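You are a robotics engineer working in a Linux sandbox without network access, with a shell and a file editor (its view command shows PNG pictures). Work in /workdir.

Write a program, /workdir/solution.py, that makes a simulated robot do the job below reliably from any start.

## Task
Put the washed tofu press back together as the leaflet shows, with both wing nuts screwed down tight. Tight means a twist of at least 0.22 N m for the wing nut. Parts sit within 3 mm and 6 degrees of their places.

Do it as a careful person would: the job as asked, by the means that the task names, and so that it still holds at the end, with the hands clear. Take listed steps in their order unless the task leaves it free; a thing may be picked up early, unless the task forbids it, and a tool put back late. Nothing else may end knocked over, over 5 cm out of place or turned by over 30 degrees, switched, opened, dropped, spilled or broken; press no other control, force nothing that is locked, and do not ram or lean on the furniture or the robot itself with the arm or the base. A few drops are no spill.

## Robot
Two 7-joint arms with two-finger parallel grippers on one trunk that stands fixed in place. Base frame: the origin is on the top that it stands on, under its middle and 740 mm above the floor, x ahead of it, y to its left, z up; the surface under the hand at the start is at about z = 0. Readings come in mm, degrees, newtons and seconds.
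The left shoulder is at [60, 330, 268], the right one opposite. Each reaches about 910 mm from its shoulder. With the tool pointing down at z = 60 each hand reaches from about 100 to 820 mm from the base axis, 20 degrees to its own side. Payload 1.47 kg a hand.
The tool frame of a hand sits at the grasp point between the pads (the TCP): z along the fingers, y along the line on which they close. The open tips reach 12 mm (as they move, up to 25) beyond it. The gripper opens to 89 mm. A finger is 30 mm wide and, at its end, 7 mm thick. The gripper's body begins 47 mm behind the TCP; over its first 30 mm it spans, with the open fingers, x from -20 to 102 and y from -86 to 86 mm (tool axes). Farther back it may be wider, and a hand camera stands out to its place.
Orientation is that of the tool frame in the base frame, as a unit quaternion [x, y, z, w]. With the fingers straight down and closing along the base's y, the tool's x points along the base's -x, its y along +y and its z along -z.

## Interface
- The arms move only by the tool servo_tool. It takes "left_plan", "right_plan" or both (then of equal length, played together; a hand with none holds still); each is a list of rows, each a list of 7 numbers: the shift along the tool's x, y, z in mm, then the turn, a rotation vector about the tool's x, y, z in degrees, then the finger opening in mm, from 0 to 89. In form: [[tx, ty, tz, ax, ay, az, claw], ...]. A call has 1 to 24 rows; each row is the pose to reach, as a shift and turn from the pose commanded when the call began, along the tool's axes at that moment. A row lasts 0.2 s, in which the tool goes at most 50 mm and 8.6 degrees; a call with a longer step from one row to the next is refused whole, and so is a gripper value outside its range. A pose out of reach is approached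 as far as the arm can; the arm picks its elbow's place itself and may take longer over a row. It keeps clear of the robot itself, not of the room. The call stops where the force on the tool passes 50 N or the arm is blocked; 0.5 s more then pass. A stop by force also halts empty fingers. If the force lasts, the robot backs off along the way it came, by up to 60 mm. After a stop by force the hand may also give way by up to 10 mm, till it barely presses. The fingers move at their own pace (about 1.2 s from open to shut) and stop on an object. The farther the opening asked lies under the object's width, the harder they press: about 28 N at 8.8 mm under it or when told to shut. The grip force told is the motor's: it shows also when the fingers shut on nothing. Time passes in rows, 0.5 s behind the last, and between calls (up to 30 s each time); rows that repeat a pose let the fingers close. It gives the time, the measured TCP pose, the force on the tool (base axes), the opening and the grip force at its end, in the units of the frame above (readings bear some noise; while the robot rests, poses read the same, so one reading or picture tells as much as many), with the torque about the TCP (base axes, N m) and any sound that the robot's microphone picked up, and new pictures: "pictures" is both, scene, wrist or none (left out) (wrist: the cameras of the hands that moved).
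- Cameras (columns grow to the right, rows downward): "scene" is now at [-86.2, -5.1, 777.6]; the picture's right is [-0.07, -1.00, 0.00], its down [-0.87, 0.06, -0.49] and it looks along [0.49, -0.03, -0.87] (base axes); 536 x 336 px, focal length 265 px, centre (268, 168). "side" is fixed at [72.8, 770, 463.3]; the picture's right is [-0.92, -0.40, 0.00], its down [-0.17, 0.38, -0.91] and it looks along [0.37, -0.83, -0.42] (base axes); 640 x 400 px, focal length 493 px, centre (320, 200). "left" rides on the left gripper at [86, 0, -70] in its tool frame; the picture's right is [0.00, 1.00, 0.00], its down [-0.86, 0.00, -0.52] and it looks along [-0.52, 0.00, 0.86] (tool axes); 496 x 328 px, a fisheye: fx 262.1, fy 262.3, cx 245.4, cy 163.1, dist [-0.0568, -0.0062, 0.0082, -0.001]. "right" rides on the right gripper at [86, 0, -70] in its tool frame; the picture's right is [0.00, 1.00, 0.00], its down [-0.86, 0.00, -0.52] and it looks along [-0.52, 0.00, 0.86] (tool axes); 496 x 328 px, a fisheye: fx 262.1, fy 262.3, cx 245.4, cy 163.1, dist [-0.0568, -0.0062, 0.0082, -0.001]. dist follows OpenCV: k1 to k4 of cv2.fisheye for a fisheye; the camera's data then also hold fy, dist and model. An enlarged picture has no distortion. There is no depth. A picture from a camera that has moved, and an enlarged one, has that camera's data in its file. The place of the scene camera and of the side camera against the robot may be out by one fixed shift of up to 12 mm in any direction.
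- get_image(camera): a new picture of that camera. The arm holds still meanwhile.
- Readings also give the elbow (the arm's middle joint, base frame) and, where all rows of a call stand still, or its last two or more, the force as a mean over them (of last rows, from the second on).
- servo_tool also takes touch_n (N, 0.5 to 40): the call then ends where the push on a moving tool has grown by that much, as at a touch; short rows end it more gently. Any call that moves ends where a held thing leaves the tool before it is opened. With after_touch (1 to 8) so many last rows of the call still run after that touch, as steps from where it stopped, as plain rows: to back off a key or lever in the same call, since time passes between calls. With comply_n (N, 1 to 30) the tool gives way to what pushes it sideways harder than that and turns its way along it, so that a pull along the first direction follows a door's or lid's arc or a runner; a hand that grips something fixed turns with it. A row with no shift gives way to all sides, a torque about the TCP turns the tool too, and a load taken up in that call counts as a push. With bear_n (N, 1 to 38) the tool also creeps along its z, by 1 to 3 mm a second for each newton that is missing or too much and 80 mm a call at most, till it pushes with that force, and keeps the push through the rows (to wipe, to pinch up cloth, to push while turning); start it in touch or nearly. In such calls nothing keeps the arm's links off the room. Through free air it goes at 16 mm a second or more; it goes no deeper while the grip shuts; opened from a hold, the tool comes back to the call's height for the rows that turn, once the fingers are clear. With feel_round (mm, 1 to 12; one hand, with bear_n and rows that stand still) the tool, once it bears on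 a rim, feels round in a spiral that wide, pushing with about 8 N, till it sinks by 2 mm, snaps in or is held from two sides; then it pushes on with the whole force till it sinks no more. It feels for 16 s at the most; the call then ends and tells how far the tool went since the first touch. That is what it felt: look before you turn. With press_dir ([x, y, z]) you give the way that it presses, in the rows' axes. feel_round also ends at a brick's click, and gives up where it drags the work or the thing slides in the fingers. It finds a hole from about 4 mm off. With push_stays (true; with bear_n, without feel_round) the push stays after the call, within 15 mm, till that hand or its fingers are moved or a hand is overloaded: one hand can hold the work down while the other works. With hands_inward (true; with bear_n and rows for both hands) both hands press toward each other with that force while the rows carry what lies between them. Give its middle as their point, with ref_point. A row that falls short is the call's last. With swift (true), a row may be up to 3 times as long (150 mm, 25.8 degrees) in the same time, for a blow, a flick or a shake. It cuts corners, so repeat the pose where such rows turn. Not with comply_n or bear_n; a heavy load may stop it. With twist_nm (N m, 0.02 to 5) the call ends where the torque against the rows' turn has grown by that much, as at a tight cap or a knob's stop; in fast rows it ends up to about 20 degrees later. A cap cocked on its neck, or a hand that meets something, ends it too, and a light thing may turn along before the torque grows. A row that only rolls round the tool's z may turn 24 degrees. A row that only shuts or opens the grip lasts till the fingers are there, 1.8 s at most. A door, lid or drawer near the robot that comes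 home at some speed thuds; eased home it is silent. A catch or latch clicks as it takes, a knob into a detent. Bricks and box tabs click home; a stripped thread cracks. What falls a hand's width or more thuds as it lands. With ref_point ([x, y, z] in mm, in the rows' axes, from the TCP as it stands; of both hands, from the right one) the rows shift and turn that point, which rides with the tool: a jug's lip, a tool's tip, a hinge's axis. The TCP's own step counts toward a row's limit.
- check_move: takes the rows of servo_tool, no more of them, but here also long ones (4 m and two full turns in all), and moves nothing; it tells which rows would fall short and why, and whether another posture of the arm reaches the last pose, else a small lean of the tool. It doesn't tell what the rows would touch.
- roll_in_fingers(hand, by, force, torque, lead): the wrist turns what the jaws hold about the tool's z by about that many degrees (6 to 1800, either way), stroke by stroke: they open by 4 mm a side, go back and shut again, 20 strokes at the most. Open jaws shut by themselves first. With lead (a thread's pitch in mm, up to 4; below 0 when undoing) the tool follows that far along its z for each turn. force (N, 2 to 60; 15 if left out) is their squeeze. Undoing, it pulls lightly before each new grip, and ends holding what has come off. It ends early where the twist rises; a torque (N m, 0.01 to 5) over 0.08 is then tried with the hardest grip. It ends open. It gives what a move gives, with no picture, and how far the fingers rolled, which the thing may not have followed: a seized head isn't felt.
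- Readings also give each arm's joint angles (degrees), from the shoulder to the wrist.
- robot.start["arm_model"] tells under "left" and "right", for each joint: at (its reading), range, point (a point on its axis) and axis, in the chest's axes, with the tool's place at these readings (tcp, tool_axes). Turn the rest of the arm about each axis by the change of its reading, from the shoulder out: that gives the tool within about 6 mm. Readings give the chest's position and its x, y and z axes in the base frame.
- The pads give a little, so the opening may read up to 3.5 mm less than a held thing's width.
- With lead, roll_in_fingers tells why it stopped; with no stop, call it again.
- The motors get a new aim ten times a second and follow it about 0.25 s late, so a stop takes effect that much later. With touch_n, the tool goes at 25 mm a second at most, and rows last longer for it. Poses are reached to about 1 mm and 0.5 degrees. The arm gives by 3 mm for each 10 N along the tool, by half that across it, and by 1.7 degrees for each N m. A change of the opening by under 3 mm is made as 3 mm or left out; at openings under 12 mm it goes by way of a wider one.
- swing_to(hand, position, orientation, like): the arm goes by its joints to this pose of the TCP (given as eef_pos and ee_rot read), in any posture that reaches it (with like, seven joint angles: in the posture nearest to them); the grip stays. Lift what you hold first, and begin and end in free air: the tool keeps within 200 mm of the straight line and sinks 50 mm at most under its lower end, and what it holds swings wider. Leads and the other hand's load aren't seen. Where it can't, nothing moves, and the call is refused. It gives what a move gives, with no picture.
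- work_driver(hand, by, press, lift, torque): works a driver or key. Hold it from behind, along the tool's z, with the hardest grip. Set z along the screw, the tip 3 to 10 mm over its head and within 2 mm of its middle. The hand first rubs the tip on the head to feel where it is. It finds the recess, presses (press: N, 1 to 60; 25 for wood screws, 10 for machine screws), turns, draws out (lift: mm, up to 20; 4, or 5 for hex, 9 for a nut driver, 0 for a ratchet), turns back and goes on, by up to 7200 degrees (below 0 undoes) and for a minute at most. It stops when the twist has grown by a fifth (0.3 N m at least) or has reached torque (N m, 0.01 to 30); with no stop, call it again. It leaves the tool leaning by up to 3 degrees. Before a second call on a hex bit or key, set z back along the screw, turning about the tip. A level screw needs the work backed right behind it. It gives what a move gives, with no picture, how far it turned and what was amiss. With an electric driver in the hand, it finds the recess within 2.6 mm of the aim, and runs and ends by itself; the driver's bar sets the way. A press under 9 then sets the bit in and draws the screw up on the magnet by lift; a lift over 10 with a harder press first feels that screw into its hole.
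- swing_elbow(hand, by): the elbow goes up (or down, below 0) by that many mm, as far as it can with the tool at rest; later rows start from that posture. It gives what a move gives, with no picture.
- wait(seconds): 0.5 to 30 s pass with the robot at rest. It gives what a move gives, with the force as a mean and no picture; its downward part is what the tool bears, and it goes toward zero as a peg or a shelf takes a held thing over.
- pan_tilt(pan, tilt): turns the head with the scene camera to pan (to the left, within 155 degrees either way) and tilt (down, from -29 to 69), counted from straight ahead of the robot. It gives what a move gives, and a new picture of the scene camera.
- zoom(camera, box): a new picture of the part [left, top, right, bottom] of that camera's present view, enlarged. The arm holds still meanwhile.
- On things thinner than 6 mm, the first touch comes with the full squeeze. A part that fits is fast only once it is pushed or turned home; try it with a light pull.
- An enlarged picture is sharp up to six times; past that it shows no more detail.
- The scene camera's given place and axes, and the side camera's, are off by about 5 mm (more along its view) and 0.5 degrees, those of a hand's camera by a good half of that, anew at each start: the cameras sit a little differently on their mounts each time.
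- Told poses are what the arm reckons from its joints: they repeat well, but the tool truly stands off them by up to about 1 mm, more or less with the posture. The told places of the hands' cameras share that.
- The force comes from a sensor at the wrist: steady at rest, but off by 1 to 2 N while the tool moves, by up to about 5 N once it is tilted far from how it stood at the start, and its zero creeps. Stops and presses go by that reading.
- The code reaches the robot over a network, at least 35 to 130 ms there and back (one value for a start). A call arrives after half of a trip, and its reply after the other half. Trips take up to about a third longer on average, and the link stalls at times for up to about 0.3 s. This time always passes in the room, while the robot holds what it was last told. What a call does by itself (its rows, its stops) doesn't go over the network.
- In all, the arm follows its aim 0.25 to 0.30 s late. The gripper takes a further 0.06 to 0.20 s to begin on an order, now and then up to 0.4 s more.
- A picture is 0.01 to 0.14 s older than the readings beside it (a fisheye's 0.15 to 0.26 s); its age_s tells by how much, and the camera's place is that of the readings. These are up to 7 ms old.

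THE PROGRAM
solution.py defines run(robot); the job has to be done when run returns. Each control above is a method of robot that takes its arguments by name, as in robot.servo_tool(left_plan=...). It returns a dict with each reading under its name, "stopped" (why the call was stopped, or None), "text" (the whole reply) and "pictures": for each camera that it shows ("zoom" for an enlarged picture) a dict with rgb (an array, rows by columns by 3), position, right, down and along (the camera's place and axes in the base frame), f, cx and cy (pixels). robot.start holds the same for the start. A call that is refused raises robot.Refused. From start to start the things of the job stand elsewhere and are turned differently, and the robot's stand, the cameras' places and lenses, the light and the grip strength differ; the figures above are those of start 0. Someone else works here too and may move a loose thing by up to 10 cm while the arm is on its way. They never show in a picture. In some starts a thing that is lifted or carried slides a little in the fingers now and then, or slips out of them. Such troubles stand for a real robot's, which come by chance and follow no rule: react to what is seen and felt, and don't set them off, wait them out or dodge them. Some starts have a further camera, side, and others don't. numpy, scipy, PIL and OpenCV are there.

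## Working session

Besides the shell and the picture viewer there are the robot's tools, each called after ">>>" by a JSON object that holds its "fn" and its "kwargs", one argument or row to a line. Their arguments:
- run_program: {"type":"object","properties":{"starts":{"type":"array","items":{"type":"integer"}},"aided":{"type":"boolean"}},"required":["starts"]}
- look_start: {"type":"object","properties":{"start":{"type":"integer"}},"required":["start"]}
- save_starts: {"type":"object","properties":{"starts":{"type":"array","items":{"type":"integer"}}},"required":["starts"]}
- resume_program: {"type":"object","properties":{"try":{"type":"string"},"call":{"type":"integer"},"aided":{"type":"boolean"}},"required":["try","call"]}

Start 0 reads:
t: 0.0
left_eef_pos: [353.0, 168.5, 348.7]
left_ee_rot: [0.0, 1.0, 0.002, -0.001]
left_force: [0.0, 0.0, 0.0]
left_wrist_torque: [0.0, 0.0, 0.0]
left_finger_gap: 88.9
left_finger_force: 0.1
left_joint angles: [61.8, -31.1, -24.1, 122.9, -12.2, 86.2, -138.3]
left_elbow: [27.0, 437.1, 544.0]
right_eef_pos: [426.6, -178.1, 266.2]
right_ee_rot: [-0.001, 1.0, 0.001, -0.001]
right_force: [0.0, 0.0, 0.0]
right_wrist_torque: [0.0, 0.0, 0.0]
right_finger_gap: 88.9
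right_finger_force: 0.0
right_joint angles: [82.1, -26.1, -51.0, 125.6, -20.8, 72.7, -139.5]
right_elbow: [86.9, -434.1, 545.8]
chest position: [0.1, 0.1, 267.9]
chest axes: [[1.0, 0.0, 0.0], [0.0, 1.0, 0.0], [0.0, 0.0, 1.0]]
head pan, tilt: [-3.9, 60.4]
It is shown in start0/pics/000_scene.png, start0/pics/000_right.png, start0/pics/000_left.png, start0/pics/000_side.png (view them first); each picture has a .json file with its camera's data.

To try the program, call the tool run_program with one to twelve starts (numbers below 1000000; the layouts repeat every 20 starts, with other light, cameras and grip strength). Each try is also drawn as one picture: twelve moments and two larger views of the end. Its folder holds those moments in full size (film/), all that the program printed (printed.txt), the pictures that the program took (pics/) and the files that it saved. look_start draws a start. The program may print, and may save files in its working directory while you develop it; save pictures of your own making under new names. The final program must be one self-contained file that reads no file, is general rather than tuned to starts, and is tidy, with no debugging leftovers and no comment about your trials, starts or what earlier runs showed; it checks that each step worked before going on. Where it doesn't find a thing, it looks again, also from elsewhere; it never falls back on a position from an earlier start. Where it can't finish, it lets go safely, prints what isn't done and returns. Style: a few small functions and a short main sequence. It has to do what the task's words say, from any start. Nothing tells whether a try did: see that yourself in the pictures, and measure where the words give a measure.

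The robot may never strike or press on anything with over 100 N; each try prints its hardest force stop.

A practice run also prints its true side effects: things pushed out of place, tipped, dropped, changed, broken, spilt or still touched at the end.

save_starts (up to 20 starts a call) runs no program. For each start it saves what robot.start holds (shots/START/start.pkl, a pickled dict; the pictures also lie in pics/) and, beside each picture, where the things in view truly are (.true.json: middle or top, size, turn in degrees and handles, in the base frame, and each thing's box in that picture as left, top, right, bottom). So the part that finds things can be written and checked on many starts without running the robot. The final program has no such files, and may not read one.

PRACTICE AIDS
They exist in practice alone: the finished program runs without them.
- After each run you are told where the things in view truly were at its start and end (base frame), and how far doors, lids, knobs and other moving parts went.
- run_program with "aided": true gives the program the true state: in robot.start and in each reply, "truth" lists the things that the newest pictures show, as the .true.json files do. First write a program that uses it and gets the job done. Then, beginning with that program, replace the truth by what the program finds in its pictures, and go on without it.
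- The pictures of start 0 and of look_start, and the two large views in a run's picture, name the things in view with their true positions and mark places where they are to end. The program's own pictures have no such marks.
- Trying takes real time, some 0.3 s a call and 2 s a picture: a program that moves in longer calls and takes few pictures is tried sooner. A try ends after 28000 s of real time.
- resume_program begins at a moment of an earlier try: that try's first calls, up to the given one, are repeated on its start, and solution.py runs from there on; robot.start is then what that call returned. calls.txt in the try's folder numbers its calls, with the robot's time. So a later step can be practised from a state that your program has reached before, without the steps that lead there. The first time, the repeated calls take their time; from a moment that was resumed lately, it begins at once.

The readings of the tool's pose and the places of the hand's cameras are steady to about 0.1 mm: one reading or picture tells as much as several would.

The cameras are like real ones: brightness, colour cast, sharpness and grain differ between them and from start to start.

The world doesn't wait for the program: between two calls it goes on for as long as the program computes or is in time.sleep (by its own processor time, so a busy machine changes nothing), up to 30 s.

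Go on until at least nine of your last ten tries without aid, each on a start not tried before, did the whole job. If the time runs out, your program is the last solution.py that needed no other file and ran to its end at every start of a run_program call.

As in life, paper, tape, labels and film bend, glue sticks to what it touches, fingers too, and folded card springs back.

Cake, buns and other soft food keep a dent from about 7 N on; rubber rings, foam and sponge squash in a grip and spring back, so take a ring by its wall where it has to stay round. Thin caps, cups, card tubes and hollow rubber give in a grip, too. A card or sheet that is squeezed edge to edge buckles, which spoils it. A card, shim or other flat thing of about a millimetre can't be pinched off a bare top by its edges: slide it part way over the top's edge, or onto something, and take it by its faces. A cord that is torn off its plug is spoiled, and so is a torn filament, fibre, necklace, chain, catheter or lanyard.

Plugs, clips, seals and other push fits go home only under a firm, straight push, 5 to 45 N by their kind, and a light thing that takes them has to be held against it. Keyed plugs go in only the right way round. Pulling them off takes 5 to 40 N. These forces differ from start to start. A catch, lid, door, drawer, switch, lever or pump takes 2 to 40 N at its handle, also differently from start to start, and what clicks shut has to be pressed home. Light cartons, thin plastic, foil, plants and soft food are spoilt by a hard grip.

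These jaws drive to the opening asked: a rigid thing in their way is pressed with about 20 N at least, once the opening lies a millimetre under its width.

```bash
cd /workdir; ls -laR . | head -50; for f in start0/pics/*.json; do echo $f; cat $f; echo; done; nproc; free -g; python3 -c "import cv2, scipy, numpy; print(cv2.__version__, scipy.__version__, numpy.__version__)"; pip list 2>/dev/null
```

```text
.:
total 16
drwxr-xr-x  4 agent agent 4096 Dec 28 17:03 .
drwxr-xr-x 22 root  root  4096 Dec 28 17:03 ..
drwxr-xr-x  2 agent agent 4096 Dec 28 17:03 pics
drwxr-xr-x  3 agent agent 4096 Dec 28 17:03 start0

./pics:
total 8
drwxr-xr-x 2 agent agent 4096 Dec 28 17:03 .
drwxr-xr-x 4 agent agent 4096 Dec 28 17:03 ..

./start0:
total 12
drwxr-xr-x 3 agent agent 4096 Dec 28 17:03 .
drwxr-xr-x 4 agent agent 4096 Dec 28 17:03 ..
drwxr-xr-x 2 agent agent 4096 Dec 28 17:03 pics

./start0/pics:
total 1236
drwxr-xr-x 2 agent agent   4096 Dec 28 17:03 .
drwxr-xr-x 3 agent agent   4096 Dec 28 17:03 ..
-rw-r--r-- 1 agent agent    267 Jan  1  1970 000_left.json
-rw-r--r-- 1 agent agent 231414 Jan  1  1970 000_left.png
-rw-r--r-- 1 agent agent    268 Jan  1  1970 000_right.json
-rw-r--r-- 1 agent agent 280865 Jan  1  1970 000_right.png
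-rw-r--r-- 1 agent agent    194 Jan  1  1970 000_scene.json
-rw-r--r-- 1 agent agent 318830 Jan  1  1970 000_scene.png
-rw-r--r-- 1 agent agent    195 Jan  1  1970 000_side.json
-rw-r--r-- 1 agent agent 403854 Jan  1  1970 000_side.png
start0/pics/000_left.json
{"position": [266.6, 168.6, 419.4], "right": [0.0007, 1.0, 0.0016], "down": [0.8567, -0.0013, 0.5158], "along": [0.5158, 0.001, -0.8567], "f": 262.1, "cx": 245.4, "cy": 163.1, "fy": 262.3, "dist": [-0.0568, -0.0062, 0.0082, -0.001], "model": "fisheye", "age_s": 0.26}
start0/pics/000_right.json
{"position": [340.6, -179.2, 336.7], "right": [-0.0014, 1.0, 0.0005], "down": [0.8566, 0.0009, 0.516], "along": [0.516, 0.0011, -0.8566], "f": 262.1, "cx": 245.4, "cy": 163.1, "fy": 262.3, "dist": [-0.0568, -0.0062, 0.0082, -0.001], "model": "fisheye", "age_s": 0.156}
start0/pics/000_scene.json
{"position": [-86.2, -5.1, 777.6], "right": [-0.0685, -0.9976, 0.0], "down": [-0.867, 0.0596, -0.4947], "along": [0.4935, -0.0339, -0.8691], "f": 264.6, "cx": 268.0, "cy": 168.0, "age_s": 0.037}
start0/pics/000_side.json
{"position": [72.8, 770.0, 463.3], "right": [-0.9155, -0.4024, 0.0], "down": [-0.1691, 0.3848, -0.9074], "along": [0.3651, -0.8307, -0.4203], "f": 493.2, "cx": 320.0, "cy": 200.0, "age_s": 0.084}
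2
               total        used        free      shared  buff/cache   available
Mem:               3           0           3           0           0           3
Swap:              0           0           0
4.12.0 1.16.1 2.3.5
```

View /workdir/start0/pics/000_scene.png

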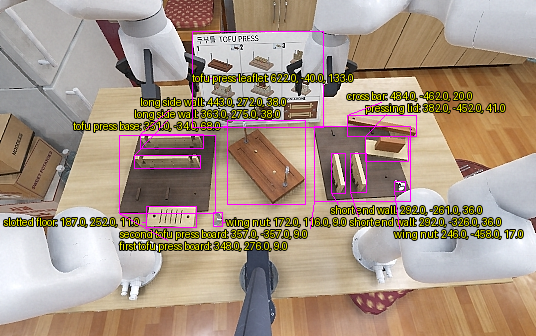

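View /workdir/start0/pics/000_right.png

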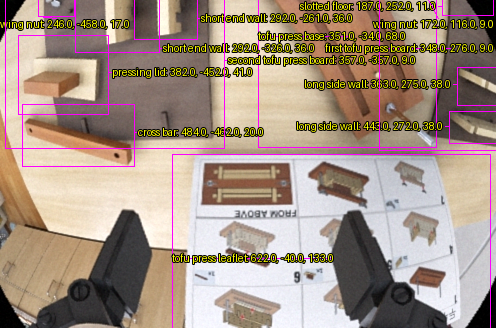

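View /workdir/start0/pics/000_left.png

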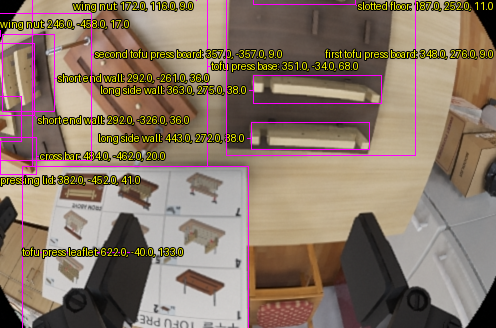

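View /workdir/start0/pics/000_side.png

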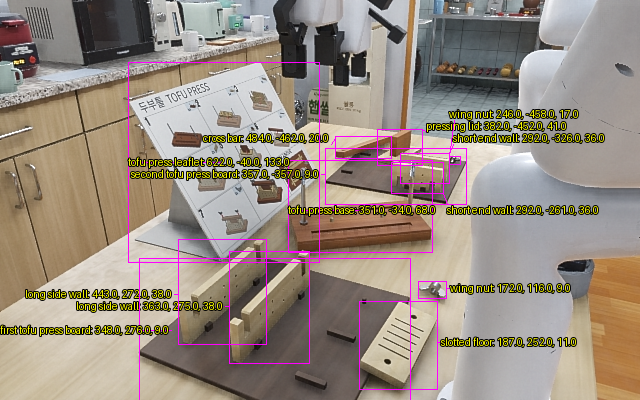

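>>> {"fn": "save_starts", "kwargs": {
  "starts": [0,1,2,3,4,5,6,7,8,9,10,11,12,13,14,15,16,17,18,19]
}}

```text
shots/0: start.pkl, pics/000_scene.true.json, pics/000_right.true.json, pics/000_left.true.json, pics/000_side.true.json
shots/1: start.pkl, pics/000_scene.true.json, pics/000_right.true.json, pics/000_left.true.json, pics/000_side.true.json
shots/2: start.pkl, pics/000_scene.true.json, pics/000_right.true.json, pics/000_left.true.json, pics/000_side.true.json
shots/3: start.pkl, pics/000_scene.true.json, pics/000_right.true.json, pics/000_left.true.json, pics/000_side.true.json
shots/4: start.pkl, pics/000_scene.true.json, pics/000_right.true.json, pics/000_left.true.json, pics/000_side.true.json
shots/5: start.pkl, pics/000_scene.true.json, pics/000_right.true.json, pics/000_left.true.json, pics/000_side.true.json
shots/6: start.pkl, pics/000_scene.true.json, pics/000_right.true.json, pics/000_left.true.json, pics/000_side.true.json
shots/7: start.pkl, pics/000_scene.true.json, pics/000_right.true.json, pics/000_left.true.json, pics/000_side.true.json
shots/8: start.pkl, pics/000_scene.true.json, pics/000_right.true.json, pics/000_left.true.json, pics/000_side.true.json
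shots/9: start.pkl, pics/000_scene.true.json, pics/000_right.true.json, pics/000_left.true.json, pics/000_side.true.json
shots/10: start.pkl, pics/000_scene.true.json, pics/000_right.true.json, pics/000_left.true.json, pics/000_side.true.json
shots/11: start.pkl, pics/000_scene.true.json, pics/000_right.true.json, pics/000_left.true.json, pics/000_side.true.json
shots/12: start.pkl, pics/000_scene.true.json, pics/000_right.true.json, pics/000_left.true.json, pics/000_side.true.json
shots/13: start.pkl, pics/000_scene.true.json, pics/000_right.true.json, pics/000_left.true.json, pics/000_side.true.json
shots/14: start.pkl, pics/000_scene.true.json, pics/000_right.true.json, pics/000_left.true.json, pics/000_side.true.json
shots/15: start.pkl, pics/000_scene.true.json, pics/000_right.true.json, pics/000_left.true.json, pics/000_side.true.json
shots/16: start.pkl, pics/000_scene.true.json, pics/000_right.true.json, pics/000_left.true.json, pics/000_side.true.json
shots/17: start.pkl, pics/000_scene.true.json, pics/000_right.true.json, pics/000_left.true.json, pics/000_side.true.json
shots/18: start.pkl, pics/000_scene.true.json, pics/000_right.true.json, pics/000_left.true.json, pics/000_side.true.json
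shots/19: start.pkl, pics/000_scene.true.json, pics/000_right.true.json, pics/000_left.true.json, pics/000_side.true.json
```

>>> {"fn": "look_start", "kwargs": {
  "start": 1
}}

```text
t: 0.0
left_eef_pos: [333.1, 413.6, 349.1]
left_ee_rot: [-0.002, 1.0, 0.001, -0.001]
left_force: [0.0, 0.0, 0.0]
left_wrist_torque: [0.0, 0.0, 0.0]
left_finger_gap: 88.9
left_finger_force: 0.0
left_joint angles: [-44.5, -40.0, 18.2, 129.3, 11.4, 89.3, 149.6]
left_elbow: [-35.0, 213.2, 524.9]
right_eef_pos: [459.1, 62.9, 271.5]
right_ee_rot: [0.002, 1.0, 0.001, 0.001]
right_force: [0.0, 0.0, 0.0]
right_wrist_torque: [0.0, 0.0, 0.0]
right_finger_gap: 88.9
right_finger_force: 0.1
right_joint angles: [41.0, 16.4, 4.2, 89.1, -1.3, 74.5, -134.4]
right_elbow: [158.1, -240.0, 534.0]
chest position: [0.0, 0.0, 268.2]
chest axes: [[1.0, 0.0, 0.0], [0.0, 1.0, 0.0], [0.0, 0.0, 1.0]]
head pan, tilt: [1.2, 63.0]
pictures: runs/002_start1/pics/000_scene.png, runs/002_start1/pics/000_right.png, runs/002_start1/pics/000_left.png, runs/002_start1/pics/000_side.png
```

```bash
cd /workdir; ls shots/0 shots/0/pics; python3 -m json.tool shots/0/pics/000_scene.true.json | tr -d '\n ' | sed 's/},{/},\n{/g'; echo; python3 - <<'E'
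import pickle
d=pickle.load(open('shots/0/start.pkl','rb'))
for k,v in d.items():
    if k=='pictures':
        for c,p in v.items(): print(c,{a:(b if a!='rgb' else b.shape) for a,b in p.items()})
    else: print(k,':',v)
E
```

```text
shots/0:
pics
start.pkl

shots/0/pics:
000_left.json
000_left.png
000_left.true.json
000_right.json
000_right.png
000_right.true.json
000_scene.json
000_scene.png
000_scene.true.json
000_side.json
000_side.png
000_side.true.json
{"time_s":0.0,"things":[{"name":"tofupressbase","centre":[351.0,-34.0,68.0],"size":[250.0,130.0,136.0],"yaw":34.0,"tilt":0,"foot_top_z":[0.0,136.0],"box":[227,120,305,204]},
{"name":"slottedfloor","centre":[187.0,252.0,11.0],"size":[138.0,58.0,12.0],"yaw":85.0,"tilt":9,"foot_top_z":[0.0,22.0],"box":[146,206,196,227]},
{"name":"longsidewall","centre":[363.0,275.0,38.0],"size":[190.0,12.0,60.0],"yaw":-92.0,"tilt":0,"foot_top_z":[8.0,68.0],"box":[134,155,200,168]},
{"name":"shortendwall","centre":[292.0,-261.0,36.0],"size":[112.0,12.0,55.0],"yaw":0.0,"tilt":0,"foot_top_z":[8.0,63.0],"box":[331,153,345,193]},
{"name":"longsidewall","centre":[443.0,272.0,38.0],"size":[190.0,12.0,60.0],"yaw":-92.0,"tilt":0,"foot_top_z":[8.0,68.0],"box":[140,134,203,148]},
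{"name":"shortendwall","centre":[292.0,-326.0,36.0],"size":[112.0,12.0,55.0],"yaw":0.0,"tilt":0,"foot_top_z":[8.0,63.0],"box":[350,153,366,192]},
{"name":"pressinglid","centre":[382.0,-452.0,41.0],"size":[138.0,60.0,66.0],"yaw":-103.0,"tilt":0,"foot_top_z":[8.0,74.0],"box":[365,136,408,161]},
{"name":"crossbar","centre":[484.0,-462.0,20.0],"size":[244.0,28.0,16.0],"yaw":77.0,"tilt":10,"foot_top_z":[0.0,41.0],"box":[347,115,416,136]},
{"name":"wingnut","centre":[172.0,116.0,9.0],"size":[43.0,18.0,22.0],"yaw":171.0,"tilt":90,"foot_top_z":[0.0,18.0],"box":[213,212,222,226]},
{"name":"wingnut","centre":[246.0,-458.0,17.0],"size":[43.0,18.0,22.0],"yaw":178.0,"tilt":90,"foot_top_z":[1.0,32.0],"box":[394,181,405,191]},
{"name":"tofupressleaflet","centre":[622.0,-40.0,133.0],"size":[420.0,193.0,265.0],"yaw":-90.0,"tilt":0,"foot_top_z":[0.0,265.0],"box":[192,31,323,127]},
{"name":"secondtofupressboard","centre":[357.0,-357.0,9.0],"size":[270.0,285.0,18.0],"yaw":-90.0,"tilt":0,"foot_top_z":[0.0,18.0],"box":[314,126,410,201]},
{"name":"firsttofupressboard","centre":[348.0,276.0,9.0],"size":[270.0,285.0,18.0],"yaw":-92.0,"tilt":0,"foot_top_z":[0.0,18.0],"box":[119,135,215,213]}]}
stopped : None
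text : t: 0.0
left_eef_pos: [353.0, 168.5, 348.7]
left_ee_rot: [0.0, 1.0, 0.002, -0.001]
left_force: [0.0, 0.0, 0.0]
left_wrist_torque: [0.0, 0.0, 0.0]
left_finger_gap: 88.9
left_finger_force: 0.1
left_joint angles: [61.8, -31.1, -24.1, 122.9, -12.2, 86.2, -138.3]
left_elbow: [27.0, 437.1, 544.0]
right_eef_pos: [426.6, -178.1, 266.2]
right_ee_rot: [-0.001, 1.0, 0.001, -0.001]
right_force: [0.0, 0.0, 0.0]
right_wrist_torque: [0.0, 0.0, 0.0]
right_finger_gap: 88.9
right_finger_force: 0.0
right_joint angles: [82.1, -26.1, -51.0, 125.6, -20.8, 72.7, -139.5]
right_elbow: [86.9, -434.1, 545.8]
chest position: [0.1, 0.1, 267.9]
chest axes: [[1.0, 0.0, 0.0], [0.0, 1.0, 0.0], [0.0, 0.0, 1.0]]
head pan, tilt: [-3.9, 60.4]
t : 0.0
left_eef_pos : [353.0, 168.5, 348.7]
left_ee_rot : [0.0, 1.0, 0.002, -0.001]
left_force : [0.0, 0.0, 0.0]
left_wrist_torque : [0.0, 0.0, 0.0]
left_finger_gap : 88.9
left_finger_force : 0.1
left_joint angles : [61.8, -31.1, -24.1, 122.9, -12.2, 86.2, -138.3]
left_elbow : [27.0, 437.1, 544.0]
right_eef_pos : [426.6, -178.1, 266.2]
right_ee_rot : [-0.001, 1.0, 0.001, -0.001]
right_force : [0.0, 0.0, 0.0]
right_wrist_torque : [0.0, 0.0, 0.0]
right_finger_gap : 88.9
right_finger_force : 0.0
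right_joint angles : [82.1, -26.1, -51.0, 125.6, -20.8, 72.7, -139.5]
right_elbow : [86.9, -434.1, 545.8]
chest position : [0.1, 0.1, 267.9]
chest axes : [[1.0, 0.0, 0.0], [0.0, 1.0, 0.0], [0.0, 0.0, 1.0]]
head pan, tilt : [-3.9, 60.4]
scene {'position': array([-86.2,  -5.1, 777.6]), 'right': array([-0.0685, -0.9976,  0.    ]), 'down': array([-0.867 ,  0.0596, -0.4947]), 'along': array([ 0.4935, -0.0339, -0.8691]), 'f': 264.6, 'cx': 268.0, 'cy': 168.0, 'age_s': 0.037, 'rgb': (336, 536, 3)}
right {'position': array([ 340.6, -179.2,  336.7]), 'right': array([-1.4e-03,  1.0e+00,  5.0e-04]), 'down': array([0.8566, 0.0009, 0.516 ]), 'along': array([ 0.516 ,  0.0011, -0.8566]), 'f': 262.1, 'cx': 245.4, 'cy': 163.1, 'fy': 262.3, 'dist': array([-0.0568, -0.0062,  0.0082, -0.001 ]), 'model': 'fisheye', 'age_s': 0.156, 'rgb': (328, 496, 3)}
left {'position': array([266.6, 168.6, 419.4]), 'right': array([7.0e-04, 1.0e+00, 1.6e-03]), 'down': array([ 0.8567, -0.0013,  0.5158]), 'along': array([ 0.5158,  0.001 , -0.8567]), 'f': 262.1, 'cx': 245.4, 'cy': 163.1, 'fy': 262.3, 'dist': array([-0.0568, -0.0062,  0.0082, -0.001 ]), 'model': 'fisheye', 'age_s': 0.26, 'rgb': (328, 496, 3)}
side {'position': array([ 72.8, 770. , 463.3]), 'right': array([-0.9155, -0.4024,  0.    ]), 'down': array([-0.1691,  0.3848, -0.9074]), 'along': array([ 0.3651, -0.8307, -0.4203]), 'f': 493.2, 'cx': 320.0, 'cy': 200.0, 'age_s': 0.084, 'rgb': (400, 640, 3)}
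arm_model : {'left': {'at': [61.78, -31.06, -24.08, 122.86, -12.25, 86.21, -138.33], 'range': [[-175.0, 175.0], [-116.0, 118.0], [-175.0, 175.0], [-3.0, 181.0], [-175.0, 175.0], [-95.0, 178.0], [-175.0, 175.0]], 'point': [[60.0, 330.0, 0.0], [60.0, 330.0, 0.0], [-11.5, 463.2, 251.0], [26.8, 437.2, 275.8], [296.8, 218.7, 327.6], [296.8, 218.7, 327.6], [353.4, 168.4, 230.4]], 'axis': [[0.0, 0.0, -1.0], [0.8811, 0.4729, 0.0], [0.244, -0.4546, -0.8566], [0.6391, 0.7397, -0.2105], [-0.745, 0.6634, 0.0691], [0.6651, 0.7468, 0.0011], [0.0015, -0.0029, 1.0]], 'slides': [False, False, False, False, False, False, False], 'tcp': [353.1, 168.8, 80.6], 'tool_axes': [[-1.0, 0.0003, 0.0015], [0.0003, 1.0, 0.0029], [-0.0015, 0.0029, -1.0]]}, 'right': {'at': [82.09, -26.07, -51.0, 125.57, -20.82, 72.67, -139.51], 'range': [[-175.0, 175.0], [-116.0, 118.0], [-175.0, 175.0], [-3.0, 181.0], [-175.0, 175.0], [-95.0, 178.0], [-175.0, 175.0]], 'point': [[60.0, -330.0, 0.0], [60.0, -330.0, 0.0], [42.3, -457.5, 263.2], [86.8, -433.8, 277.7], [369.3, -227.8, 244.9], [369.3, -227.8, 244.9], [426.9, -178.2, 147.9]], 'axis': [[0.0, 0.0, 1.0], [-0.9905, 0.1376, 0.0], [-0.0605, -0.4353, 0.8982], [-0.5273, 0.778, 0.3415], [0.7245, 0.6217, -0.2976], [-0.6506, 0.7594, 0.0024], [-0.0014, 0.002, -1.0]], 'slides': [False, False, False, False, False, False, False], 'tcp': [426.7, -177.9, -1.9], 'tool_axes': [[-1.0, -0.0017, 0.0014], [-0.0017, 1.0, 0.002], [-0.0014, 0.002, -1.0]]}}
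```

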